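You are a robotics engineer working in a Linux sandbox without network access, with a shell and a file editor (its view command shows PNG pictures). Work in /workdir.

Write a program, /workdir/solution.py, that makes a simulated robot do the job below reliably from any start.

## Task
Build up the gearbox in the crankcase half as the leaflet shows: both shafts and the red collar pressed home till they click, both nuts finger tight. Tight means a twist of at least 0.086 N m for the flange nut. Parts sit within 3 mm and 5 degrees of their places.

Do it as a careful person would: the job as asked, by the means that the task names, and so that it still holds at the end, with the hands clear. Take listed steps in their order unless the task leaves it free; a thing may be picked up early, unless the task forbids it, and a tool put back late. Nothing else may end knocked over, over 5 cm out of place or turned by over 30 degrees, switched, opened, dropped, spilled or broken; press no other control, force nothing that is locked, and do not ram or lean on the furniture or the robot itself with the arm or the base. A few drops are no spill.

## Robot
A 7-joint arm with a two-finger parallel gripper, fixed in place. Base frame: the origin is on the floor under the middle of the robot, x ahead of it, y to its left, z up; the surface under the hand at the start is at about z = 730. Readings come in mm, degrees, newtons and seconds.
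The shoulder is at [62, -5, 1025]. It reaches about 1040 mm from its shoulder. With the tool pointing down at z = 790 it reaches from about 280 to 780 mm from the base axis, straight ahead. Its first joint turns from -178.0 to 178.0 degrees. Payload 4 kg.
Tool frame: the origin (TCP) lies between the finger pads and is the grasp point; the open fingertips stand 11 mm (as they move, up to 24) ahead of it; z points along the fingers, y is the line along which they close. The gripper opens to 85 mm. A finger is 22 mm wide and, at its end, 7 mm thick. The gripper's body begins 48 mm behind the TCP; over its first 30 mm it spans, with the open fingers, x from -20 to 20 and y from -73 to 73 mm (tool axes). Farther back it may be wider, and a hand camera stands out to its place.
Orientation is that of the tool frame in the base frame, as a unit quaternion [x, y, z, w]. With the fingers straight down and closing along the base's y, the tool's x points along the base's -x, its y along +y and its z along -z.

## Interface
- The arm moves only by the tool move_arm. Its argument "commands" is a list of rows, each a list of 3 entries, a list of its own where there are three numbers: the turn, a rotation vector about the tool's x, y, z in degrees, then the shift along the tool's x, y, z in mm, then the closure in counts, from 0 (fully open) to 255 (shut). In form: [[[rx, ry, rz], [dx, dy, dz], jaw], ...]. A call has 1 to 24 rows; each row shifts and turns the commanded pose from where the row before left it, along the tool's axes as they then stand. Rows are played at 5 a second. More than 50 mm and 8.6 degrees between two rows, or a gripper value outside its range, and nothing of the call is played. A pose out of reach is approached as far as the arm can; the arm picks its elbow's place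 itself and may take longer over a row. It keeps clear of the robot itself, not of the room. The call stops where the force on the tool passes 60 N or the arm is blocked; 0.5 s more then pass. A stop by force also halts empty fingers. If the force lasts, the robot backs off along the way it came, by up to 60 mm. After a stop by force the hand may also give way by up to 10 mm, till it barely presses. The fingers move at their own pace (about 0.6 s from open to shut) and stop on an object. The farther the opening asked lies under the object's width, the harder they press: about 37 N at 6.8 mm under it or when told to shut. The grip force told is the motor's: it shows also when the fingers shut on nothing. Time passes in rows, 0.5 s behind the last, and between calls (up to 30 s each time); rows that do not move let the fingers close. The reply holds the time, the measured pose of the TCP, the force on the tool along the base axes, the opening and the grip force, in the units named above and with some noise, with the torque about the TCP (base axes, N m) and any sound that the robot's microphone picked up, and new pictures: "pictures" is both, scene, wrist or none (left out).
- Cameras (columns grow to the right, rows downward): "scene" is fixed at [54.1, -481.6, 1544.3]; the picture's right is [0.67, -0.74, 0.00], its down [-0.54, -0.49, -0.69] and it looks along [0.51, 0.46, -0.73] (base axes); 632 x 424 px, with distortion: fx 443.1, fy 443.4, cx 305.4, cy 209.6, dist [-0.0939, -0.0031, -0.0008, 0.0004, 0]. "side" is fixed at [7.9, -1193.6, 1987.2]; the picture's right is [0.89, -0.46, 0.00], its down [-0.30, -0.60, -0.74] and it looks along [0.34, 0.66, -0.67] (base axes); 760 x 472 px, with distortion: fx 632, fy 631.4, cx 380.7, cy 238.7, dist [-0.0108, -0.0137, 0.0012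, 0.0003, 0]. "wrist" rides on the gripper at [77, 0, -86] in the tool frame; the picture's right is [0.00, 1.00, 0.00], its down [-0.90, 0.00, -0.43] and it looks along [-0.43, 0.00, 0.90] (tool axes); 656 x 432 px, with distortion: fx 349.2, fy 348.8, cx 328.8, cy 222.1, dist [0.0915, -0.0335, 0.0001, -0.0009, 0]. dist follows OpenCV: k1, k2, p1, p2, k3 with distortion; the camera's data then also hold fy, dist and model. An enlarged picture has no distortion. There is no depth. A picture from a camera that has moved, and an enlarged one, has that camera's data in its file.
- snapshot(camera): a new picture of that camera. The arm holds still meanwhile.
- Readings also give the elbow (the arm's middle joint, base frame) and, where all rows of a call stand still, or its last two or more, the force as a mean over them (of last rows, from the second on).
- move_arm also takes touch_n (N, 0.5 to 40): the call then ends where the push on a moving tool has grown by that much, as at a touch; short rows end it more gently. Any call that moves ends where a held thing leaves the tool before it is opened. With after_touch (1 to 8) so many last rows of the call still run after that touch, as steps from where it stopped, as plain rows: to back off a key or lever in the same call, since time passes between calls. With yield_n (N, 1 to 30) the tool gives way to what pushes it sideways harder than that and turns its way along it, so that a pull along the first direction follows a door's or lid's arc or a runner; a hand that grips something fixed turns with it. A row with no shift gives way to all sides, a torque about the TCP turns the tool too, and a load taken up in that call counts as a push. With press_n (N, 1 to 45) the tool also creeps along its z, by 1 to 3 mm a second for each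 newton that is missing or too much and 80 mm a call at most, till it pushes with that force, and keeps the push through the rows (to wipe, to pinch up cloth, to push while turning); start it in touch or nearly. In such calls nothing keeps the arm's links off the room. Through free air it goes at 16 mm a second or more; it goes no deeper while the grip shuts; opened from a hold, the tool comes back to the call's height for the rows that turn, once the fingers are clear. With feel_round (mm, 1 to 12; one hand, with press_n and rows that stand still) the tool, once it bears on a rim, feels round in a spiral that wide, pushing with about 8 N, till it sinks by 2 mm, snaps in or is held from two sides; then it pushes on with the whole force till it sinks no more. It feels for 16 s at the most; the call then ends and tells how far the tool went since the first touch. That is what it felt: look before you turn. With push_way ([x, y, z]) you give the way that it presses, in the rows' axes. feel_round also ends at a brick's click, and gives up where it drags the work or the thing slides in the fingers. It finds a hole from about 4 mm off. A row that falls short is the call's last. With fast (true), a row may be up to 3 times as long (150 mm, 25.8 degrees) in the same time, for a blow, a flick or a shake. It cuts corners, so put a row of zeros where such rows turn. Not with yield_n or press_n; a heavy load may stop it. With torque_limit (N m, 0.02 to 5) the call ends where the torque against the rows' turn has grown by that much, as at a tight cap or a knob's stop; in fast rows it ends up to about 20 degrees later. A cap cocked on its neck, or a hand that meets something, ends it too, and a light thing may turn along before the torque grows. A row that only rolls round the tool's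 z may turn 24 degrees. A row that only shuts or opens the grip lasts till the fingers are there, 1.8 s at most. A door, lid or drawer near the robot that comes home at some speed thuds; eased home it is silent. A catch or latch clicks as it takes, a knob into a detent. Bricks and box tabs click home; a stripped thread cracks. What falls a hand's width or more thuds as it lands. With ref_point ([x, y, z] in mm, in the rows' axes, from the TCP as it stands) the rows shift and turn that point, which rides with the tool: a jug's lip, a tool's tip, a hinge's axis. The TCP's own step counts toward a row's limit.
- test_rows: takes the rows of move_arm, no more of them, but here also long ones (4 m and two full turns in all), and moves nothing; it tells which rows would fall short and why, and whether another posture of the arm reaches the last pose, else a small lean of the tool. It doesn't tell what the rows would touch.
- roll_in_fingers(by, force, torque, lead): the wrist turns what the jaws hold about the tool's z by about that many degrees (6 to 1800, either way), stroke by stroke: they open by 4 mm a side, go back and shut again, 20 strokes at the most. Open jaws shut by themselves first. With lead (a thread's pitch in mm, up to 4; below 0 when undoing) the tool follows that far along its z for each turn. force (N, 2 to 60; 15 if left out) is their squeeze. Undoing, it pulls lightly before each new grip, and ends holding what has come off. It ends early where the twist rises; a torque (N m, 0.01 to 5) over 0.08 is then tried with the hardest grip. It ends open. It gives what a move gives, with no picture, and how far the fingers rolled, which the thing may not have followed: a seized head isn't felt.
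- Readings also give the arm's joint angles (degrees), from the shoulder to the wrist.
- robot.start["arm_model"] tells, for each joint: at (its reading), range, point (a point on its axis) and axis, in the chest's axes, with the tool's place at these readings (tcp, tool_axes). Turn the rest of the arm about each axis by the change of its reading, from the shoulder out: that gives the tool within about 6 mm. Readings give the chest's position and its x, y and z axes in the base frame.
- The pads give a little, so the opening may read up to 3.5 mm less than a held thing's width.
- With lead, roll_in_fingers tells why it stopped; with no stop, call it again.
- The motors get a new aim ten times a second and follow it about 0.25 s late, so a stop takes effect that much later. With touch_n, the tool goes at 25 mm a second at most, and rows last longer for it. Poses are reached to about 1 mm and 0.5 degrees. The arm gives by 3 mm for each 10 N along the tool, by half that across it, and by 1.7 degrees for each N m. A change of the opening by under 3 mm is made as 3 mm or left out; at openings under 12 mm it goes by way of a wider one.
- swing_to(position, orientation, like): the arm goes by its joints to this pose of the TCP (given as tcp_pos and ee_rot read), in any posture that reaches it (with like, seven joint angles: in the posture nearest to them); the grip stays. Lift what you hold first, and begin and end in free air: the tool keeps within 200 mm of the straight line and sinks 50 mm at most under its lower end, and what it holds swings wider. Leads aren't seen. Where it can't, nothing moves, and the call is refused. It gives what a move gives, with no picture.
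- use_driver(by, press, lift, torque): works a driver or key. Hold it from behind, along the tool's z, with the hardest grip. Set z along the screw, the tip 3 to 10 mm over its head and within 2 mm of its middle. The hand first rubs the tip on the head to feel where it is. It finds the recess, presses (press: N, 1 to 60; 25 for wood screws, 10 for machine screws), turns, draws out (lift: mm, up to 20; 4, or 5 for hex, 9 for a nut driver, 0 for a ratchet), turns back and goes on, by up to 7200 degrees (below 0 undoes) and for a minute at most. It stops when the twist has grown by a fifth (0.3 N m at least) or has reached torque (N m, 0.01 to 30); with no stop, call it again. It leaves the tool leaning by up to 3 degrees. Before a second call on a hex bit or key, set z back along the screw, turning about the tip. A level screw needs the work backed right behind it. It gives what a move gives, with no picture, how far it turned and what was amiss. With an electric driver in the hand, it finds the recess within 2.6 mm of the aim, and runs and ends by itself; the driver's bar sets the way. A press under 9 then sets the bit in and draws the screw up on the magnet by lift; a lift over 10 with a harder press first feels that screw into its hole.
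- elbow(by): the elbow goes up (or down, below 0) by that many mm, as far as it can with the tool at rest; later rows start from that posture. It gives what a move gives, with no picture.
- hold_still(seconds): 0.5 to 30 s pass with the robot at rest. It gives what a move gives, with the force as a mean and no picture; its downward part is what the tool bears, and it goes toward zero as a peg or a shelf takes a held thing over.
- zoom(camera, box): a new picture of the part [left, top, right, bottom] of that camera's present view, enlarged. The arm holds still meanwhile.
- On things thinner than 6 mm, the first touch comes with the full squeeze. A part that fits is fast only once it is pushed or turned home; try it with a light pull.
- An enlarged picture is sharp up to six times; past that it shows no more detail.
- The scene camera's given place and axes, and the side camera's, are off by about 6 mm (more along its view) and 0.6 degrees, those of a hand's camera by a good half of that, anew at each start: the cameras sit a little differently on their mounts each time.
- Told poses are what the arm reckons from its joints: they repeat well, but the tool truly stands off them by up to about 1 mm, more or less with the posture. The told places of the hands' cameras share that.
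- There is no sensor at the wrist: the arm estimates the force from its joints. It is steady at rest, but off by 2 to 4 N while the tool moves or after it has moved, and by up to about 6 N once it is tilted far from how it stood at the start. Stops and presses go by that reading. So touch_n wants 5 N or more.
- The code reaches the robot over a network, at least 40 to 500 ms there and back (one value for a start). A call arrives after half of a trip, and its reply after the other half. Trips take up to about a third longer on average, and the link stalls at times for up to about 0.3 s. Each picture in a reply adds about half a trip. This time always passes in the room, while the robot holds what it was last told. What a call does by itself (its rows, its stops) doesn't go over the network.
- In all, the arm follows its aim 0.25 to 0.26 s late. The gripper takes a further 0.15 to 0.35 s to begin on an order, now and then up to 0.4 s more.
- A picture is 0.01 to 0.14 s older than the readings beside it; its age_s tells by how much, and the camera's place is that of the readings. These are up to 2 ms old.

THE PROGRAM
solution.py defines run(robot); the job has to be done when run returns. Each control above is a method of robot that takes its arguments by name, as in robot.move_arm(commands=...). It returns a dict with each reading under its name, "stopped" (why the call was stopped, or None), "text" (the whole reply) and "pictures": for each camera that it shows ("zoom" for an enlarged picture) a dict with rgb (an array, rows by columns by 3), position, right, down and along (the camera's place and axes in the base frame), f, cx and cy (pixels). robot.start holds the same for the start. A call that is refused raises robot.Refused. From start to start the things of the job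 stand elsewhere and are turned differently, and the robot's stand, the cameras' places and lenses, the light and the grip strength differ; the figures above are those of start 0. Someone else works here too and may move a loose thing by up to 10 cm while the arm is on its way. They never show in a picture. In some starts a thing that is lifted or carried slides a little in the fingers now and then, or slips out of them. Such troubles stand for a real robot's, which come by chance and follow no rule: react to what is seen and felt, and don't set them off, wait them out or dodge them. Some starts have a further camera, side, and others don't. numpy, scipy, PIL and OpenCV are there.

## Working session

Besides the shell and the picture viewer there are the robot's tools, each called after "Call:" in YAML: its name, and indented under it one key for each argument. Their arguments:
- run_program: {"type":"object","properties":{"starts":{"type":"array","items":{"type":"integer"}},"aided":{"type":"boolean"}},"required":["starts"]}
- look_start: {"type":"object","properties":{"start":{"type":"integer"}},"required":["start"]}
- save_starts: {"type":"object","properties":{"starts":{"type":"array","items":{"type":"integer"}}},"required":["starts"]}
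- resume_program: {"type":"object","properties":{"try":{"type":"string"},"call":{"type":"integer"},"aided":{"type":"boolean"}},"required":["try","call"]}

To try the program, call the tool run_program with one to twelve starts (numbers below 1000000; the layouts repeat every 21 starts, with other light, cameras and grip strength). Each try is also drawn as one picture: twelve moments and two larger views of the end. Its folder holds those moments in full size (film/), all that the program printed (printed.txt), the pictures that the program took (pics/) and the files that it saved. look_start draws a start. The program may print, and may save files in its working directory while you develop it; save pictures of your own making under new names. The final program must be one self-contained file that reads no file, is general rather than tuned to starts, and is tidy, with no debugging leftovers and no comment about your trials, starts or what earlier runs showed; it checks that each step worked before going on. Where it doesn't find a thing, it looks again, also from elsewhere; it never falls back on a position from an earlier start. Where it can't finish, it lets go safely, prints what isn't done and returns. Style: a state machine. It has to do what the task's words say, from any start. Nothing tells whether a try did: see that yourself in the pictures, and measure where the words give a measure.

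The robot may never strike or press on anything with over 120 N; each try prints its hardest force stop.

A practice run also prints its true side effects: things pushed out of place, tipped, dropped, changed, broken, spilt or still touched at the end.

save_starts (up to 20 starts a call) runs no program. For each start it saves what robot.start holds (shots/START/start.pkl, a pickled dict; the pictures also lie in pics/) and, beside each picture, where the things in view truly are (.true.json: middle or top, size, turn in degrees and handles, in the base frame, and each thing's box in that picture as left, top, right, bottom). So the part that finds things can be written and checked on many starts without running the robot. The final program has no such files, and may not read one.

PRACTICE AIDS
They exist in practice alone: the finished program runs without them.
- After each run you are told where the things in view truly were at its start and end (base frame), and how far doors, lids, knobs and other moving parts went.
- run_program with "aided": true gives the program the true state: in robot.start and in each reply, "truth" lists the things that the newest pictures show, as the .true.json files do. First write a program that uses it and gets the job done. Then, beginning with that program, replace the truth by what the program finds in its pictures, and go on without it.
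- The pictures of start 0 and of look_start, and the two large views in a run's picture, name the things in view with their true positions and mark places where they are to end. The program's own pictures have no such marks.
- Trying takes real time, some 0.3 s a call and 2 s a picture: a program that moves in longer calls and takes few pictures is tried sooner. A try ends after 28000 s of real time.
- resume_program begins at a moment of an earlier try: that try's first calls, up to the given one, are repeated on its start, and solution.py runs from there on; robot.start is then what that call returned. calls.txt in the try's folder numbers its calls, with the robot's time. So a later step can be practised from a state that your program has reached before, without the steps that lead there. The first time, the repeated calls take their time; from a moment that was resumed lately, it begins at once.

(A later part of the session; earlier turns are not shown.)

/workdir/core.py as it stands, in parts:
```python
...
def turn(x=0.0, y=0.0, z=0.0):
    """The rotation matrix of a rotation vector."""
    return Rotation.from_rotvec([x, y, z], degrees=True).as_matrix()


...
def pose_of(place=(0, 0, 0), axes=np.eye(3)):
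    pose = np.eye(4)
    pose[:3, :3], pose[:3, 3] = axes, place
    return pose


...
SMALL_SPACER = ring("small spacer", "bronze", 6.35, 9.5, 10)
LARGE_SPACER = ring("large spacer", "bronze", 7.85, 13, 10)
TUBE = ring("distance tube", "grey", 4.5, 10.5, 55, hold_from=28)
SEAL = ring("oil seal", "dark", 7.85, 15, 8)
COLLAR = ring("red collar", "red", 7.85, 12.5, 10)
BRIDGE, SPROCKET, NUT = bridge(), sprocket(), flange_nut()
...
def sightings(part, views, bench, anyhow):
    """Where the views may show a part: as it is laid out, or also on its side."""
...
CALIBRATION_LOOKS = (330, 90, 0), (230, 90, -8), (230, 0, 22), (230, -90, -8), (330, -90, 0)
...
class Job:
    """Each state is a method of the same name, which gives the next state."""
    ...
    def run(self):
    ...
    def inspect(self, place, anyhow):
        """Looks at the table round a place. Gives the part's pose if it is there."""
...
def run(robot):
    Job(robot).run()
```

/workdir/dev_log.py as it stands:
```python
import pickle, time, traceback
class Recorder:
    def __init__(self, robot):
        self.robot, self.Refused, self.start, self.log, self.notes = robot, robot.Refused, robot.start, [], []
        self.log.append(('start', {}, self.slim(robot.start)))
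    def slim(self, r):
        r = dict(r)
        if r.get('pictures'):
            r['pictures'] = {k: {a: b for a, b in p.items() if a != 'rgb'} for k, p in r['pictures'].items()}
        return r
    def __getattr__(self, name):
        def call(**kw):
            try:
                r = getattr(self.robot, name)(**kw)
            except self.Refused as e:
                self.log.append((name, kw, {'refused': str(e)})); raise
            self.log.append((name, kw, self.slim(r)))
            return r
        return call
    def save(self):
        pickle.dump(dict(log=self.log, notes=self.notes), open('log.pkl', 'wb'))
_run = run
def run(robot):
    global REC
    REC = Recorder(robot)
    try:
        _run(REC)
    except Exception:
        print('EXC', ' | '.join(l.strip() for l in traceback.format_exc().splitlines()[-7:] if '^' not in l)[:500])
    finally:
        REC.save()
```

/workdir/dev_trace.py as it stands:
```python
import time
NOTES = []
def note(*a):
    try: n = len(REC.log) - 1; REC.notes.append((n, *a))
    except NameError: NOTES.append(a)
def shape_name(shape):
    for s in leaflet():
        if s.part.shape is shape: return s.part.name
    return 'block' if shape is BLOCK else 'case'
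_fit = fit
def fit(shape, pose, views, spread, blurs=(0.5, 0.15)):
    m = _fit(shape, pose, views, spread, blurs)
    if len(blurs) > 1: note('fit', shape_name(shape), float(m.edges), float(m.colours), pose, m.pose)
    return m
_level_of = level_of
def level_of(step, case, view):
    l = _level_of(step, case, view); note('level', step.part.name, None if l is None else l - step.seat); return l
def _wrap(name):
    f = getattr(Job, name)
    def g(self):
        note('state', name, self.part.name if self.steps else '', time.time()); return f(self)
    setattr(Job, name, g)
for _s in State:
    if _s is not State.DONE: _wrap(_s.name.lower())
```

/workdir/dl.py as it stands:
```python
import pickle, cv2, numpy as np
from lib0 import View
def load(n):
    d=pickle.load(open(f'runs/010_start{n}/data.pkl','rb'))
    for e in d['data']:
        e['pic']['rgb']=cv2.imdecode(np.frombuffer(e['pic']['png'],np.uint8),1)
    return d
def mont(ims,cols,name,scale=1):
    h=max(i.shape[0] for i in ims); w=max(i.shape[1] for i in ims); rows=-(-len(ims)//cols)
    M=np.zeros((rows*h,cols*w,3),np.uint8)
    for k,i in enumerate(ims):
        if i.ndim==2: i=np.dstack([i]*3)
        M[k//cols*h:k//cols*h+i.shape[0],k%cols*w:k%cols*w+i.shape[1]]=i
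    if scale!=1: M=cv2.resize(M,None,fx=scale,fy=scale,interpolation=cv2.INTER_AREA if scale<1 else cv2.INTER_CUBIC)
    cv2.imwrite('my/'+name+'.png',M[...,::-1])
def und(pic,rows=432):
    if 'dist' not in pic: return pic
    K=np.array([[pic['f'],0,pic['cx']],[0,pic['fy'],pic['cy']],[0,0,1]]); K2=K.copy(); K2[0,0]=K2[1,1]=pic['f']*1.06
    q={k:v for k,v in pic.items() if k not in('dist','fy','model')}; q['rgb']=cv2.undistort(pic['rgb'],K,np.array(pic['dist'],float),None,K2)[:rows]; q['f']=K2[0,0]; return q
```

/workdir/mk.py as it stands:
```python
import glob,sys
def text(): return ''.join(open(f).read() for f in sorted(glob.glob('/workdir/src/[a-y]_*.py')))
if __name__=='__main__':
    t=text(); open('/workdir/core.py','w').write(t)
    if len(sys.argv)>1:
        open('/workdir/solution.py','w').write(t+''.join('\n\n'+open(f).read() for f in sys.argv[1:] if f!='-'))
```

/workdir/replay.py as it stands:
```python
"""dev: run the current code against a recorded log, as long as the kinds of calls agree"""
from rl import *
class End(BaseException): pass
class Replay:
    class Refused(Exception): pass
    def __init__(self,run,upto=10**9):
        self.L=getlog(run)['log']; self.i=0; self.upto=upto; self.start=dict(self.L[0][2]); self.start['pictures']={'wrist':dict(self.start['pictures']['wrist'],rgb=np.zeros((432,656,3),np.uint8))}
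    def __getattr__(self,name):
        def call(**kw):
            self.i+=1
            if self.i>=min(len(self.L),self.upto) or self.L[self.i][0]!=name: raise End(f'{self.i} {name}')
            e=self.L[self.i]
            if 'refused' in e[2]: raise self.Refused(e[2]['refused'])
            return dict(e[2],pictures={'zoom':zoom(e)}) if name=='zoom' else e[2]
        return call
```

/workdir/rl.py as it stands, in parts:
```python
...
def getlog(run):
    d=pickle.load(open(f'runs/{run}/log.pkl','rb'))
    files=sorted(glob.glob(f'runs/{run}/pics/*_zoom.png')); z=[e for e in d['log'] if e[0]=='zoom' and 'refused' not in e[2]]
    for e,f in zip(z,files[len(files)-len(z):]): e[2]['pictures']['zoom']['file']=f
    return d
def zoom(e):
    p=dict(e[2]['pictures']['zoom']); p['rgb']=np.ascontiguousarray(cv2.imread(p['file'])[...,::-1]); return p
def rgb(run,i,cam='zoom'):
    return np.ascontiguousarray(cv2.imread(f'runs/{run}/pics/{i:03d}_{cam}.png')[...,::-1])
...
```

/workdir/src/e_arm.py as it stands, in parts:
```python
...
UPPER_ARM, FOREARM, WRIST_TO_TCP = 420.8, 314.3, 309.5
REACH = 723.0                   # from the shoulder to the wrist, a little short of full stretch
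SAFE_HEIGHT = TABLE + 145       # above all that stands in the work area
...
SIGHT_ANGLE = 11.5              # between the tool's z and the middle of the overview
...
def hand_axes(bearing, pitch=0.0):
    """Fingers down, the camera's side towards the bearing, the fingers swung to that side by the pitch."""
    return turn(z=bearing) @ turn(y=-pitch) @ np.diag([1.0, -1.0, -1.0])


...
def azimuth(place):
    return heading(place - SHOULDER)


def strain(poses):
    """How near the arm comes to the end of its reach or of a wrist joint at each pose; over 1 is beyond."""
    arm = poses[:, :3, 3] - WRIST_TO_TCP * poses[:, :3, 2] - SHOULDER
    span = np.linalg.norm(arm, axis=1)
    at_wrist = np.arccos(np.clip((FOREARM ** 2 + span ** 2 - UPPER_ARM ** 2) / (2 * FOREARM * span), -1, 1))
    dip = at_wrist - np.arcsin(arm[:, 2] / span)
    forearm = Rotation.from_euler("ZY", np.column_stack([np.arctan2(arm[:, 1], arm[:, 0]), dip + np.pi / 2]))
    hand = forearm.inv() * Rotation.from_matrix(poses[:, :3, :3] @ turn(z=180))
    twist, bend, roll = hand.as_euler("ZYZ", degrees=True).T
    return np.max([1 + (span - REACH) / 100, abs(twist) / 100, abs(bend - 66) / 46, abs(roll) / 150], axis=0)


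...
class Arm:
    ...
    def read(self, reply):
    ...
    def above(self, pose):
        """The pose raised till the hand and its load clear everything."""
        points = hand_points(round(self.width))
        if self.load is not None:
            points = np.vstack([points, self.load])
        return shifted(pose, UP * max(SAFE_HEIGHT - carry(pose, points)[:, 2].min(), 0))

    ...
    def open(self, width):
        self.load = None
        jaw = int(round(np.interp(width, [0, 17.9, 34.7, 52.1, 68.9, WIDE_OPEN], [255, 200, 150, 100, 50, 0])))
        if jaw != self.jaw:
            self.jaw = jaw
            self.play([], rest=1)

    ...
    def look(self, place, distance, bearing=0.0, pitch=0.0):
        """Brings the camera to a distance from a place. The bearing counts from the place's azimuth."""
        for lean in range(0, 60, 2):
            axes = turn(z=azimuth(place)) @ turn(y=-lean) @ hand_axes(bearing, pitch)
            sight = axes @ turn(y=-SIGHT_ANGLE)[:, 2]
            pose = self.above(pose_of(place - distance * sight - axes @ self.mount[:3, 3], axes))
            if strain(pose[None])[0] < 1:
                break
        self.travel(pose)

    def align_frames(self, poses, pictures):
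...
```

```bash
cd /workdir && python3 - <<'EOF'
import re
p='src/e_arm.py'; s=open(p).read()
s=s.replace('''        for lean in range(0, 60, 2):
            axes = turn(z=azimuth(place)) @ turn(y=-lean) @ hand_axes(bearing, pitch)
            sight = axes @ turn(y=-SIGHT_ANGLE)[:, 2]
            pose = self.above(pose_of(place - distance * sight - axes @ self.mount[:3, 3], axes))
            if strain(pose[None])[0] < 1:
                break
        self.travel(pose)
''','''        poses = []
        for lean in sorted(range(-30, 60, 2), key=abs):
            axes = turn(z=azimuth(place)) @ turn(y=-lean) @ hand_axes(bearing, pitch)
            sight = axes @ turn(y=-SIGHT_ANGLE)[:, 2]
            poses.append(self.above(pose_of(place - distance * sight - axes @ self.mount[:3, 3], axes)))
        self.travel(poses[np.argmin(np.maximum(strain(np.array(poses)), 1))])
''')
s=s.replace("return np.max([1 + (span - REACH) / 100, abs(twist)","return np.max([1 + (span - REACH) / 100, 1 + (FOLDED - span) / 100,\n                   abs(twist)")
s=s.replace("REACH = 723.0                   # from the shoulder to the wrist, a little short of full stretch","FOLDED, REACH = 280.0, 723.0    # from the shoulder to the wrist, a little short of the elbow's ends")
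open(p,'w').write(s)
EOF
python3 mk.py dev_trace.py dev_log.py; python3 - <<'EOF'
from rl import *
class A(Arm):
    def __init__(s): s.width=85; s.load=None; s.mount=pose_of([77,0,-86])
    def travel(s,p): print(p[:3,3].round(),p[:3,2].round(2),strain(p[None]).round(2),end=' | ')
a=A()
for c in ([570,0,756],[675,140,756],[620,-140,756]):
    for l in CALIBRATION_LOOKS: a.look(np.array(c,float),*l)
    print()
EOF
```

```text
[570. -11. 993.] [ 0.  0. -1.] [0.61] | [570. -11. 898.] [-0.   -0.14 -0.99] [0.54] | [497.   0. 889.] [ 0.31  0.   -0.95] [0.95] | [570.  11. 898.] [-0.    0.14 -0.99] [0.54] | [570.  11. 993.] [ 0.  0. -1.] [0.61] | 
[677. 129. 993.] [ 0.  0. -1.] [0.66] | [678. 129. 898.] [ 0.03 -0.14 -0.99] [0.57] | [596. 122. 889.] [ 0.37  0.08 -0.93] [0.9] | [672. 151. 898.] [-0.03  0.14 -0.99] [0.57] | [673. 151. 993.] [ 0.  0. -1.] [0.66] | 
[ 617. -151.  993.] [ 0.  0. -1.] [0.61] | [ 617. -151.  898.] [-0.03 -0.14 -0.99] [0.56] | [ 545. -121.  889.] [ 0.33 -0.08 -0.94] [0.92] | [ 623. -129.  898.] [ 0.03  0.14 -0.99] [0.56] | [ 623. -129.  993.] [ 0.  0. -1.] [0.61] | 
```

Call:
run_program:
  starts: [0,3]

```text
start 0: the program ran to its end; ended at 885 s after 589 calls; force stops 0; side effects: none; picture: runs/014_start0/film.png
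truly, at the start (base frame, mm): crankcase half middle [620.0, 0.0, 787.0], turned -90.0 degrees; red ringed bright gear middle [574.0, -148.0, 736.0], turned 20.0 degrees; red ringed dark gear middle [476.0, 64.0, 736.0], turned -113.0 degrees; yellow ringed bright gear middle [580.0, 262.0, 736.0], turned 174.0 degrees; yellow ringed dark gear middle [611.0, -270.0, 736.0], turned -172.0 degrees; green ringed bright gear middle [661.0, -169.0, 736.0], turned -49.0 degrees; green ringed dark gear middle [461.0, -79.0, 736.0], turned -156.0 degrees; blue ringed bright gear middle [836.0, 261.0, 736.0], turned -37.0 degrees; blue ringed dark gear middle [469.0, -369.0, 736.0], turned 51.0 degrees; small bronze spacer middle [345.0, -211.0, 735.0], turned -144.0 degrees; large bronze spacer middle [626.0, 350.0, 735.0], turned 157.0 degrees; distance tube middle [563.0, 205.0, 757.0], turned -36.0 degrees; distance tube middle [539.0, -351.0, 757.0], turned -66.0 degrees; bearing bridge middle [786.0, 103.0, 735.0], turned -89.0 degrees; black oil seal middle [372.0, -107.0, 734.0], turned 80.0 degrees; front sprocket middle [796.0, -303.0, 735.0], turned 4.0 degrees
truly, at the end (base frame, mm): crankcase half middle [620.0, 0.0, 787.0], turned -90.0 degrees; red ringed bright gear middle [620.0, 20.0, 768.0], turned -169.0 degrees; red ringed dark gear middle [620.0, -21.0, 768.0], turned -160.0 degrees; yellow ringed bright gear middle [620.0, 21.0, 780.0], turned -147.0 degrees; yellow ringed dark gear middle [620.0, -21.0, 780.0], turned -94.0 degrees; green ringed bright gear middle [620.0, 21.0, 792.0], turned 91.0 degrees; green ringed dark gear middle [620.0, -21.0, 792.0], turned 50.0 degrees; blue ringed bright gear middle [620.0, 21.0, 804.0], turned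 -128.0 degrees; blue ringed dark gear middle [620.0, -22.0, 804.0], turned 113.0 degrees; small bronze spacer middle [345.0, -211.0, 735.0], turned -144.0 degrees; large bronze spacer middle [626.0, 350.0, 735.0], turned 157.0 degrees; distance tube middle [620.0, -84.0, 793.0], turned -45.0 degrees; distance tube middle [621.0, 83.0, 793.0], turned 12.0 degrees; bearing bridge middle [786.0, 103.0, 735.0], turned -89.0 degrees; black oil seal middle [372.0, -107.0, 734.0], turned 80.0 degrees; front sprocket middle [796.0, -303.0, 735.0], turned 4.0 degrees
Not done: small spacer, large spacer, bearing bridge, oil seal, flange nut, flange nut, front sprocket, red collar

start 3: the program ran to its end; ended at 522 s after 311 calls; force stops 0; side effects: none; picture: runs/014_start3/film.png
truly, at the start (base frame, mm): crankcase half middle [619.0, 13.0, 787.0], turned -90.0 degrees; red ringed bright gear middle [458.0, 16.0, 736.0], turned 71.0 degrees; red ringed dark gear middle [597.0, 415.0, 736.0], turned 116.0 degrees; yellow ringed bright gear middle [485.0, 140.0, 736.0], turned -95.0 degrees; yellow ringed dark gear middle [475.0, -91.0, 736.0], turned -59.0 degrees; green ringed bright gear middle [577.0, -251.0, 736.0], turned -158.0 degrees; green ringed dark gear middle [735.0, 68.0, 736.0], turned 25.0 degrees; blue ringed bright gear middle [553.0, 253.0, 736.0], turned 20.0 degrees; blue ringed dark gear middle [653.0, -290.0, 736.0], turned 130.0 degrees; small bronze spacer middle [700.0, -230.0, 735.0], turned 102.0 degrees; large bronze spacer middle [792.0, 289.0, 735.0], turned 176.0 degrees; distance tube middle [783.0, 336.0, 757.0], turned 65.0 degrees; distance tube middle [658.0, -229.0, 757.0], turned 115.0 degrees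; bearing bridge middle [773.0, -82.0, 735.0], turned 69.0 degrees; black oil seal middle [505.0, -269.0, 734.0], turned 169.0 degrees; front sprocket middle [823.0, 66.0, 735.0], turned -86.0 degrees
truly, at the end (base frame, mm): crankcase half middle [619.0, 13.0, 787.0], turned -89.0 degrees; red ringed bright gear middle [619.0, 34.0, 768.0], turned -94.0 degrees; red ringed dark gear middle [619.0, -8.0, 768.0], turned 124.0 degrees; yellow ringed bright gear middle [619.0, 34.0, 781.0], turned 7.0 degrees; yellow ringed dark gear middle [620.0, -8.0, 787.0], turned -91.0 degrees; green ringed bright gear middle [577.0, -251.0, 736.0], turned -158.0 degrees; green ringed dark gear middle [735.0, 68.0, 736.0], turned 25.0 degrees; blue ringed bright gear middle [553.0, 253.0, 736.0], turned 20.0 degrees; blue ringed dark gear middle [653.0, -290.0, 736.0], turned 130.0 degrees; small bronze spacer middle [700.0, -230.0, 735.0], turned 102.0 degrees; large bronze spacer middle [792.0, 289.0, 735.0], turned 176.0 degrees; distance tube middle [783.0, 336.0, 757.0], turned 65.0 degrees; distance tube middle [658.0, -229.0, 757.0], turned 115.0 degrees; bearing bridge middle [773.0, -82.0, 735.0], turned 69.0 degrees; black oil seal middle [505.0, -269.0, 734.0], turned 169.0 degrees; front sprocket middle [823.0, 66.0, 735.0], turned -86.0 degrees
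Not done: yellow ringed dark gear, green ringed bright gear, green ringed dark gear, blue ringed bright gear, blue ringed dark gear, distance tube, distance tube, small spacer, large spacer, bearing bridge, oil seal, flange nut, flange nut, front sprocket, red collar
```

```bash
cd /workdir; python3 sm.py 014_start0 -f | cut -c1-1200; echo; python3 sm.py 014_start3 -f | cut -c1-1200
```

```text
dark shaft t0: START@0 SURVEY@1 FIND_CASE@19 CALIBRATE@19 (case 0.95 0.97 d4.6) (case 0.80 0.91 d3.7) (case 0.80 0.94 d1.5) (case 0.78 0.93 d2.9) (case 0.94 0.97 d3.0) (case 1.11 0.98 d7.5) (case 1.01 0.98 d7.2) (case 0.82 0.95 d5.5) (case 0.97 0.95 d7.2) (case 1.02 0.99 d6.5) (case 1.23 1.00 d7.6) (case 1.20 0.99 d7.3) (case 1.09 0.96 d5.6) (case 1.24 0.97 d7.1) (case 1.19 1.00 d6.5)
dark shaft t41: FIND@29 (dark shaft 1.45 0.90 d0.4) PICK@32 CARRY@37 (case 1.31 0.98 d0.1) (dark shaft 1.27 1.00 d2.0) THREAD@41 CHECK@50 (case 1.08 0.86 d0.4) level=2.25 PRESS@55 [64 stopped in row 9: the force on t] <snap> CHECK@66 UNBLOCK@67 CHECK@69 (case 1.07 0.87 d0.2) level=1.25 NEXT@73
bright shaft t110: FIND@73 (bright shaft 1.37 1.00 d0.1) PICK@76 CARRY@82 (case 1.27 1.00 d0.4) (bright shaft 1.15 0.77 d0.6) THREAD@86 CHECK@95 (case 1.10 0.86 d0.3) level=3.25 PRESS@100 [109 stopped in row 8: the force on t] <snap> CHECK@111 UNBLOCK@112 CHECK@114 (case 1.06 0.88 d0.3) level=1.5 NEXT@118
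red ringed bright gear t180: FIND@118 (red ringed bri 0.76 0.97 d0.5) (red ringed bri 0.29 0.43 d0.4) (red ringed bri 1.08 0.99 d0.0) (red collar 0.71 0.79 d0.3) (red ringed dar 0.33 0.11 d9.6) PICK@125 CARRY@130 (case 1.12 0.80 d0.4) (red ringed bri 1.12 0.79 d1.9) THREAD@134 CHECK@144 (case 1.04 0.84 d0.6) level=0.0 NEXT@149
red ringed dark gear t232: FIND@149 (red ringed dar 1.45 0.55 d0.2) (red ringed bri 0.85 0.00 d0.4) PICK@152 CARRY@158 (case 1.14 0.88 d0.6) (red ringed dar 1.47 0.98 d1.6) THREAD@162 CHECK@172 (case 0.88 0.83 d0.6) level=1.0 NEXT@177
yellow ringed bright gear t276: FIND@177 (yellow ringed  1.47 1.00 d0.4) (yellow ringed  0.37 0.00 d1.7) PICK@180 CARRY@185 (case 1.17 0.86 d0.6) (yellow ringed  1.40 0.96 d1.1) THREAD@189 [197 stopped in row 23: the force on ] CHECK@198 (case 0.99 0.86 d0.3) level=1.25 NEXT@203
yellow ringed dark gear t320: FIND@203 (yellow ringed  1.58 1.00 d0.1) (yellow ringed  0.48 0.47 d4.0) PICK@206 CARRY@211 (case 1.14 0.94 d0.3) (yellow ringed  1.60 0.95 d1.3) THREAD@215 CHECK@225 (case 0.83 0.51 d0.4) level=1.25 NEXT@230
green ringed bright gear t363: FIND@230 (green ringed b 1.36 0.99 d0.2) (green ringed d 0.52 0.17 d2.5) PICK@233 CARRY@238 (case 1.09 0.70 d0.4) (green ringed b 1.45 0.85 d0.9) THREAD@242 CHECK@251 (case 0.91 0.67 d0.2) level=-0.75 NEXT@256
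green ringed dark gear t408: FIND@256 (green ringed d 1.36 0.88 d0.3) (green ringed b 0.57 0.71 d2.7) PICK@259 CARRY@265 (case 1.09 0.94 d0.2) (green ringed d 1.36 0.97 d1.6) THREAD@270 CHECK@280 (case 0.85 0.41 d0.5) level=-0.25 NEXT@285
blue ringed bright gear t459: FIND@285 (blue ringed br 1.69 1.00 d0.2) (blue ringed da 0.52 0.02 d1.8) PICK@288 CARRY@293 (case 1.11 0.92 d0.4) (blue ringed br 1.57 0.98 d1.1) THREAD@297 CHECK@306 (case 0.95 0.48 d0.3) level=-0.5 NEXT@311
blue ringed dark gear t502: FIND@311 (blue ringed da 1.48 0.97 d0.3) (blue ringed br 0.53 0.36 d2.5) PICK@314 CARRY@321 (case 1.03 0.67 d0.4) (blue ringed da 1.43 0.95 d1.7) THREAD@325 CHECK@331 (case 0.87 0.44 d0.5) level=1.25 NEXT@336
distance tube t546: FIND@336 (distance tube 1.37 1.00 d0.2) PICK@339 CARRY@344 (case 1.19 0.59 d0.5) (distance tube 1.15 0.90 d1.3) THREAD@348 CHECK@358 (case 0.97 0.56 d0.2) level=-1.5 NEXT@363
distance tube t591: FIND@363 (distance tube 1.35 1.00 d0.2) PICK@366 CARRY@371 (case 1.04 0.56 d1.0) (distance tube 1.12 0.95 d0.4) THREAD@375 [384 stopped in row 6: the force on t] CHECK@385 (case 0.85 0.51 d0.2) level=-0.75 NEXT@390
small spacer t635: FIND@390 (small spacer 0.30 0.93 d1.2) (small spacer 0.34 0.92 d0.7) (small spacer 0.77 0.67 d1.1) (small spacer 0.77 0.69 d1.0) (small spacer 0.51 0.68 d0.5) (small spacer 0.55 0.36 d1.1) SURVEY@402 FIND_CASE@420
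small spacer t668: FIND@420 (small spacer 0.76 0.83 d3.1) (small spacer 0.38 0.97 d8.5) (small spacer 0.73 0.74 d0.3) (small spacer 0.75 0.70 d0.8) (small spacer 0.86 0.80 d0.7) (large spacer 0.91 0.79 d0.7) (small spacer 0.42 0.97 d0.9) SURVEY@432 FIND_CASE@456
small spacer t714: FIND@456 (small spacer 0.53 0.94 d0.2) (small spacer 0.48 1.00 d0.1) (small spacer 0.61 0.71 d1.8) (small spacer 0.36 0.94 d0.9) (small spacer 0.51 0.71 d3.3) (small spacer 0.52 0.64 d7.9) SURVEY@468 FIND_CASE@486
small spacer t751: FIND@486 (small spacer 0.38 0.98 d1.6) (small spacer 0.42 0.96 d1.0) (small spacer 0.73 0.75 d0.5) (small spacer 0.74 0.74 d0.5) (small spacer 0.73 0.80 d1.3) (small spacer 0.63 0.78 d0.9) SURVEY@498 FIND_CASE@522
small spacer t800: FIND@522 (small spacer 0.48 1.00 d0.3) (small spacer 0.50 0.86 d0.7) (small spacer 0.51 0.88 d0.5) (small spacer 0.53 0.86 d2.0) SURVEY@534 FIND_CASE@552
small spacer t840: FIND@552 (small spacer 0.74 0.75 d0.3) (small spacer 0.75 0.70 d0.7) (small spacer 0.78 0.82 d13.7) (small spacer 0.39 0.97 d3.4) (small spacer 0.53 0.76 d0.5) (small spacer 0.53 0.77 d1.0) SURVEY@564 FIND_CASE@588 FINISH@588

dark shaft t0: START@0 SURVEY@1 FIND_CASE@19 CALIBRATE@19 (case 1.36 1.00 d4.4) (case 1.28 1.00 d4.4) (case 1.21 1.00 d0.4) (case 1.24 1.00 d4.2) (case 1.34 1.00 d3.9) (case 1.20 1.00 d1.8) (case 1.19 1.00 d1.5) (case 1.12 1.00 d2.4) (case 1.15 1.00 d1.5) (case 1.19 1.00 d2.0) (case 1.05 1.00 d1.7) (case 1.01 1.00 d1.3) (case 0.93 0.99 d2.4) (case 1.03 0.98 d1.4) (case 1.02 1.00 d2.1)
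dark shaft t42: FIND@29 (dark shaft 1.42 0.95 d0.3) PICK@32 CARRY@37 (case 1.38 1.00 d0.2) (dark shaft 1.26 0.90 d1.5) THREAD@41 CHECK@50 (case 1.15 0.87 d0.8) level=2.5 PRESS@55 [64 stopped in row 8: the force on t] <snap> CHECK@65 UNBLOCK@66 CHECK@68 (case 1.20 0.86 d0.4) level=1.0 NEXT@72
bright shaft t113: FIND@72 (bright shaft 1.39 1.00 d0.1) PICK@75 CARRY@80 (case 1.30 0.99 d1.2) (bright shaft 1.19 0.90 d0.9) THREAD@84 CHECK@93 (case 1.05 0.89 d0.9) level=1.75 PRESS@98 [107 stopped in row 8: the force on t] <snap> CHECK@109 UNBLOCK@110 CHECK@112 (case 1.03 0.90 d0.3) level=1.5 NEXT@116
red ringed bright gear t186: FIND@116 (red ringed bri 1.19 0.97 d0.3) (red collar 0.75 0.82 d0.1) (red ringed dar 0.32 0.07 d9.3) PICK@119 CARRY@124 (case 1.19 0.97 d0.3) (red ringed bri 1.20 0.89 d1.3) THREAD@128 CHECK@138 (case 1.00 0.84 d0.1) level=0.25 NEXT@143
red ringed dark gear t234: FIND@143 (red ringed dar 1.52 1.00 d0.1) (red ringed bri 0.82 0.00 d0.2) PICK@146 CARRY@152 (case 1.17 0.90 d0.3) (red ringed dar 1.50 0.97 d0.8) THREAD@156 CHECK@166 (case 0.86 0.85 d0.7) level=0.75 NEXT@171
yellow ringed bright gear t281: FIND@171 (yellow ringed  1.41 1.00 d0.1) (yellow ringed  0.33 0.19 d6.1) PICK@174 CARRY@179 (case 1.16 0.90 d1.3) (yellow ringed  1.41 0.97 d1.2) THREAD@183 CHECK@192 (case 0.99 0.86 d0.6) level=1.0 NEXT@197
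yellow ringed dark gear t327: FIND@197 (yellow ringed  1.61 0.96 d0.3) (yellow ringed  0.41 0.48 d4.8) PICK@200 CARRY@205 (case 1.17 0.96 d0.5) (yellow ringed  1.53 0.96 d1.2) THREAD@209 CHECK@219 (case 0.88 0.51 d1.1) level=7.0 PRESS@224 [233 stopped in row 7: the force on t] CHECK@234 (case 0.89 0.50 d0.2) level=7.0 PRESS@239 [248 stopped in row 8: the force on t] CHECK@249 (case 0.89 0.52 d0.2) level=7.0 PRESS@254 [263 stopped in row 7: the force on t] CHECK@264 (case 0.92 0.53 d0.3) level=6.75 PRESS@269 [278 stopped in row 8: the force on t] CHECK@279 (case 0.89 0.51 d0.3) level=6.5 PRESS@284 [293 stopped in row 8: the force on t] CHECK@294 (case 0.90 0.52 d0.1) level=6.5 PRESS@299 [308 stopped in row 7: the force on t] FINISH@309
```

```bash
cd /workdir && python3 sm.py 014_start0 32 73 -v | cut -c1-220; python3 sm.py 014_start3 205 235 -v | cut -c1-220
```

```text
32 zoom [207, 65, 460, 233]
 (dark shaft 1.45 0.90 d0.4)
dark shaft t47: PICK@32
33 move 1  t49 [704.1 179.8 998.1] F [-0.4 -0.2  0.3] w24.4   
34 move 8  t52 [719.5 183.6 899.2] F [0.4 0.7 1.8] w24.4   
35 move 2 {'touch_n': 9} t53 [718.5 183.6 883.9] F [0.1 0.3 0.8] w24.4   
36 move 12 {'touch_n': 9} t56 [718.8 183.5 849.8] F [0.2 1.3 1. ] w24.4   
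37 move 1  t57 [718.8 183.5 849.7] F [0.4 1.4 1.2] w14.8   
dark shaft t57: CARRY@37
38 move 8  t59 [718.4 183.9 983.4] F [ 0.2  0.6 -1.6] w14.8   
39 move 9  t62 [619.5 -20.3 982.6] F [-0.5  1.7 -1.4] w14.8   
40 zoom [125, 0, 530, 270]
 (case 1.31 0.98 d0.1)
41 zoom [155, 133, 519, 376]
 (dark shaft 1.27 1.00 d2.0)
dark shaft t62: THREAD@41
42 move 12 {'touch_n': 9} t67 [620.3 -18.1 869.2] F [-0.8  0.3  0.4] w14.8   
43 move 2  t68 [620.6 -17.7 869.8] F [0.7 0.6 0.9] w14.8   
44 move 2  t69 [620.8 -17.8 869.5] F [-0.1  1.1  0.3] w14.8   
45 move 2  t70 [618.9 -17.7 870.1] F [-0.4  0.3 -0.4] w14.8   
46 move 2  t71 [620.6 -17.9 869.3] F [-0.6  0.4 -1.3] w14.8   
47 move 2  t72 [619.7 -17.5 869.4] F [ 0.2  0.5 -1.5] w14.8   
48 move 6 {'touch_n': 6} t74 [620.6 -17.9 859.6] F [ 1.3  0.5 -0.9] w14.8   
49 move 2 {'touch_n': 6} t75 [620.2 -17.8 856. ] F [0.6 0.6 0.1] w14.8   
50 move 1  t76 [620.3 -17.7 856.2] F [1.  0.6 1.9] w24.1   
dark shaft t76: CHECK@50
51 move 5  t78 [620.2 -17.7 898.5] F [-1.1  0.4  0.6] w24.1   
52 move 1  t79 [620.  -17.7 898.8] F [-0.8  0.3  0.8] w85.1   
53 move 12  t82 [612.2 -20.2 945.2] F [ 0.7  1.1 -0.2] w85.1   
54 zoom [125, 0, 530, 270]
 (case 1.08 0.86 d0.4)
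55 zoom [188, 40, 485, 239]
 level=2.25
dark shaft t82: PRESS@55
56 move 1  t84 [612.2 -20.1 945.2] F [ 0.8  1.2 -0.4] w0.0   
57 move 14  t88 [619.3 -20.3 899.6] F [ 0.7  1.5 -0.3] w0.0   
58 move 1 {'touch_n': 9} t88 [619.7 -20.2 890.9] F [1.6 1.2 1.8] w0.0   
59 move 2  t89 [619.5 -20.  891.9] F [1.  1.6 0.7] w0.0   
60 move 2  t90 [620.2 -20.2 891.5] F [ 1.2 -0.5  1.6] w0.0   
61 move 2  t91 [619.6 -20.  891. ] F [0.3 0.4 1.3] w0.0   
62 move 2  t92 [619.9 -20.3 891. ] F [0.9 0.3 0.8] w0.0   
63 move 2  t93 [619.9 -20.4 892.4] F [0.5 0.5 0.5] w0.0   
64 move 9 {'touch_n': 6} t96 [620.4 -19.6 886.2] F [-0.8  0.6  1.2] w0.0 stopped in row 9: the force on the tool changed by as much as was aske  
65 move 4 {'press_n': 15} t97 [622.5 -20.  885.6] F [-1.1  0.1 14.6] w0.0   
66 move 4 {'press_n': 25} t98 [621.8 -20.2 884.7] F [-4.5  0.7 25.7] w0.0  snap 
dark shaft t98: CHECK@66
67 move 3  t100 [620.3 -20.3 885.1] F [-1.4  1.   4.1] w0.0   
dark shaft t100: UNBLOCK@67
68 move 3  t101 [619.6 -20.1 897.1] F [0.2 1.8 0.9] w0.0   
69 swin 0  t106 [ 460.3  -14.2 1040. ] F [ 1.2 -0.2 -0.7] w0.0   
dark shaft t106: CHECK@69
70 move 1  t108 [ 459.7  -14.7 1039.8] F [ 0.4  0.2 -0.8] w84.8   
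71 move 7  t110 [612.3 -20.2 945.3] F [-1.2  0.7  0.2] w84.8   
72 zoom [125, 0, 530, 270]
 (case 1.07 0.87 d0.2)
73 zoom [186, 39, 484, 238]
 level=1.25
dark shaft t110: NEXT@73
bright shaft t110: FIND@73
205 move 1  t345 [473.2 -85.5 753.7] F [ 0.4 -1.9  1.9] w53.2   
yellow ringed dark gear t345: CARRY@205
206 move 8  t347 [473.1 -85.8 898.1] F [ 0.6  0.7 -1.8] w53.2   
207 move 7  t349 [620.9  -2.4 898.2] F [ 0.8 -0.4 -2.1] w53.2   
208 zoom [125, 0, 530, 270]
 (case 1.17 0.96 d0.5)
209 zoom [190, 208, 480, 401]
 (yellow ringed  1.53 0.96 d1.2)
yellow ringed dark gear t349: THREAD@209
210 move 2 {'touch_n': 9} t351 [620.8  -3.3 887. ] F [ 0.1 -0.7 -0.8] w53.2   
211 move 2  t352 [621.1  -4.1 886.8] F [ 0.1 -0.5 -1.3] w53.2   
212 move 2  t353 [620.5  -3.3 887.2] F [ 0.5 -0.5 -1.3] w53.2   
213 move 2  t354 [621.   -2.8 886.1] F [ 0.5  0.3 -1.6] w53.2   
214 move 2  t355 [621.3  -3.3 886.9] F [ 0.8  0.6 -2.1] w53.2   
215 move 2  t356 [621.2  -3.2 886.9] F [ 0.7  0.7 -2. ] w53.2   
216 move 7 {'touch_n': 6} t358 [620.8  -3.7 877.6] F [ 1.  -0.3 -0.7] w53.2   
217 move 24 {'touch_n': 6} t364 [620.8  -3.9 816.9] F [ 0.1 -0.8 -1.1] w53.2   
218 move 1 {'touch_n': 6} t365 [621.3  -3.7 814.2] F [-0.3  0.  -1.1] w53.2   
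219 move 1  t366 [621.3  -3.7 814.3] F [-0.3  0.   0.4] w61.6   
yellow ringed dark gear t366: CHECK@219
220 move 6  t368 [621.1  -3.1 894.3] F [-1.4  0.2  0.3] w61.6   
221 move 1  t370 [621.4  -3.3 895. ] F [-1.3  0.1  0.9] w85.1   
222 move 10  t372 [610.   -7.6 902.1] F [0.7 0.2 0. ] w85.1   
223 zoom [125, 0, 530, 270]
 (case 0.88 0.51 d1.1)
224 zoom [211, 50, 448, 208]
 level=7.0
yellow ringed dark gear t372: PRESS@224
225 move 1  t374 [609.9  -7.7 902.1] F [0.6 0.1 0. ] w17.6   
226 move 14  t378 [618.2  -8.3 899.1] F [ 0.9 -0.4 -0.2] w17.6   
227 move 8 {'touch_n': 9} t381 [619.2  -8.2 822.4] F [ 1.  -0.2 -0.2] w17.6   
228 move 2  t382 [618.1  -8.7 822.3] F [ 1.3 -0.3 -0.6] w17.6   
229 move 2  t384 [619.   -8.3 822.3] F [ 1.5  0.4 -0.3] w17.6   
230 move 2  t384 [618.3  -8.3 821.9] F [ 1.2  0.3 -0.6] w17.6   
231 move 2  t386 [618.4  -8.6 822.1] F [ 0.9 -0.2 -0.7] w17.6   
232 move 2  t387 [618.4  -8.6 822.2] F [ 0.9 -0.2 -0.6] w17.6   
233 move 11 {'touch_n': 6} t388 [619.3  -8.1 817.6] F [1.2 0.2 0.6] w17.6 stopped in row 7: the force on the tool changed by as much as was aske  
234 move 4 {'press_n': 12} t390 [619.2  -8.1 817.3] F [-1.4  0.1 11.9] w17.9   
yellow ringed dark gear t390: CHECK@234
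235 move 6  t392 [618.9  -8.1 891.6] F [ 0.7 -0.3  0. ] w17.6   
```

View /workdir/runs/014_start3/film.png

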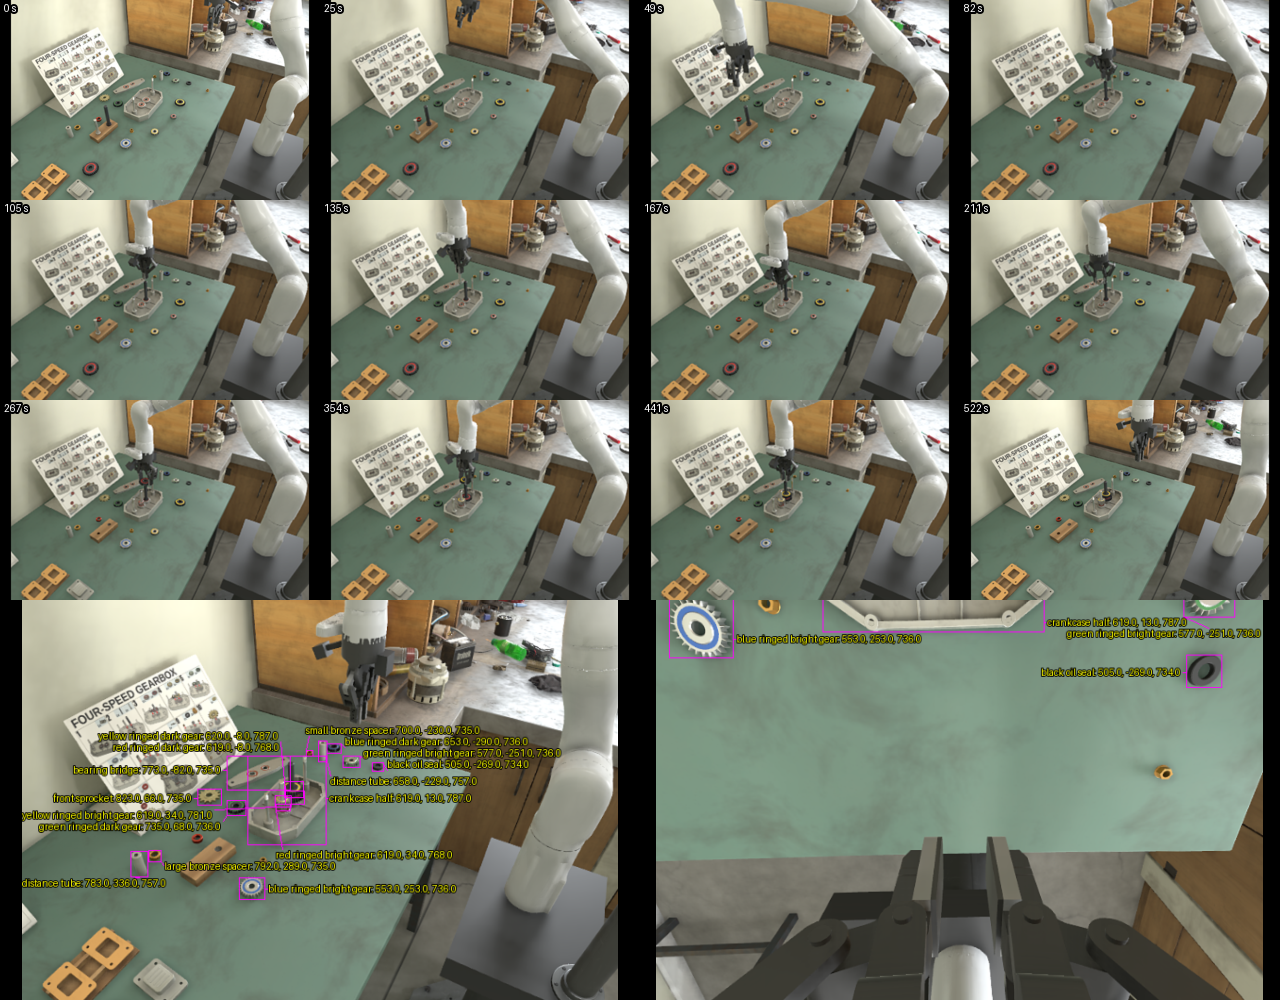

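```bash
cd /workdir && python3 - <<'EOF'
from rl import *
L=getlog('014_start3')['log']
mont([zoom(L[i])['rgb'] for i in (197,224,299,171)],'a',2) if False else None
import inspect; print(inspect.signature(mont))
ims=[zoom(L[i])['rgb'] for i in (197,224,299,171)]
cv2.imwrite('my/a.png',np.vstack([np.hstack(ims[:2]),np.hstack(ims[2:])])[...,::-1])
EOF
```

```text
(ims, cols, name, scale=1)
```

View /workdir/my/a.png

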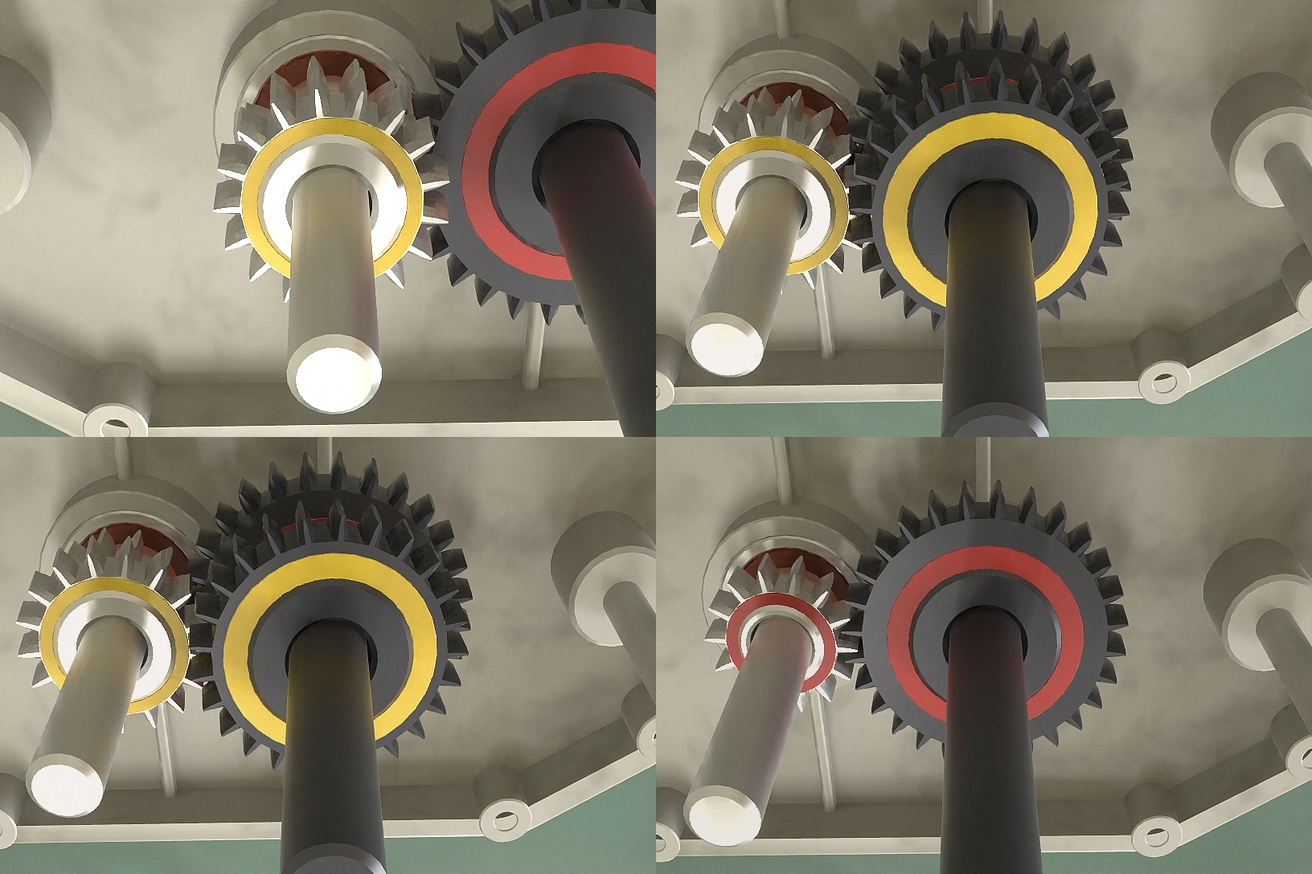

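```bash
cd /workdir && cat > t14.py <<'EOF'
from replay import *
import core
def job_at(run,upto):
    r=Replay(run,upto); j=core.Job(r)
    try: j.run()
    except End as e: print('end',e)
    return j,r
if __name__=='__main__':
    j,r=job_at(sys.argv[1],30)
    print(j.arm.mount_error, j.arm.frame_shift, j.case)
    ims=[v.rgb.copy() for v in j.views]
    for part in (SMALL_SPACER,LARGE_SPACER,NUT,COLLAR,SEAL,SPROCKET,BRIDGE,TUBE):
        t=time.time(); ms=sightings(part,j.views,j.bench,False)
        print(part.name,'%.1fs'%(time.time()-t),[(m.pose[:2,3].round().tolist(),round(m.edges,2),round(m.colours,2)) for m in ms])
    order=[8,9,10,11,6,7,4,5,0,1,2,3]
    mont([ims[i] for i in order],4,'a',0.55)
    cv2.imwrite('my/b.png',255*j.bench.taken[::-1,::-1].astype(np.uint8))
EOF
python3 t14.py 014_start0
```

```text
end 30 move_arm
[[ 1.   -0.    0.   -3.64]
 [ 0.    1.    0.   -3.55]
 [-0.   -0.    1.    5.67]
 [ 0.    0.    0.    1.  ]] [-0.9   0.43  0.  ] [[ -0.     1.     0.   619.48]
 [ -1.    -0.    -0.     0.74]
 [ -0.     0.     1.   730.  ]
 [  0.     0.     0.     1.  ]]
small spacer 0.5s [([625.0, 351.0], np.float32(1.07), np.float32(0.97)), ([347.0, -210.0], np.float32(1.1), np.float32(0.81)), ([507.0, 340.0], np.float32(0.81), np.float32(0.81)), ([743.0, -37.0], np.float32(0.76), np.float32(0.84))]
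large spacer 0.3s [([625.0, 352.0], np.float32(1.29), np.float32(1.0)), ([294.0, -433.0], np.float32(0.52), np.float32(0.94)), ([505.0, 343.0], np.float32(0.57), np.float32(0.32)), ([742.0, -34.0], np.float32(0.54), np.float32(0.31))]
flange nut 0.3s [([506.0, 342.0], np.float32(1.04), np.float32(0.99)), ([743.0, -36.0], np.float32(1.03), np.float32(1.0)), ([345.0, -212.0], np.float32(1.27), np.float32(0.59)), ([727.0, 434.0], np.float32(0.73), np.float32(0.85))]
red collar 0.4s [([805.0, 346.0], np.float32(1.28), np.float32(0.94)), ([574.0, -147.0], np.float32(0.82), np.float32(0.86)), ([473.0, 56.0], np.float32(0.67), np.float32(0.39))]
oil seal 0.3s [([372.0, -106.0], np.float32(1.32), np.float32(0.98)), ([474.0, 64.0], np.float32(1.09), np.float32(0.96)), ([477.0, 76.0], np.float32(0.66), np.float32(0.61)), ([473.0, 49.0], np.float32(0.57), np.float32(0.68))]
front sprocket 0.4s [([795.0, -301.0], np.float32(0.92), np.float32(0.99)), ([795.0, -301.0], np.float32(0.87), np.float32(0.99)), ([799.0, -321.0], np.float32(0.51), np.float32(0.56)), ([824.0, -295.0], np.float32(0.39), np.float32(0.43))]
bearing bridge 2.0s [([785.0, 104.0], np.float32(1.52), np.float32(0.99)), ([786.0, 62.0], np.float32(0.61), np.float32(0.72)), ([639.0, -6.0], np.float32(0.5), np.float32(0.52)), ([597.0, -29.0], np.float32(0.48), np.float32(0.52))]
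distance tube 0.2s [([538.0, -350.0], np.float32(1.36), np.float32(0.99)), ([562.0, 206.0], np.float32(1.25), np.float32(1.0)), ([602.0, 433.0], np.float32(0.82), np.float32(0.99)), ([778.0, 188.0], np.float32(0.71), np.float32(0.72))]
```

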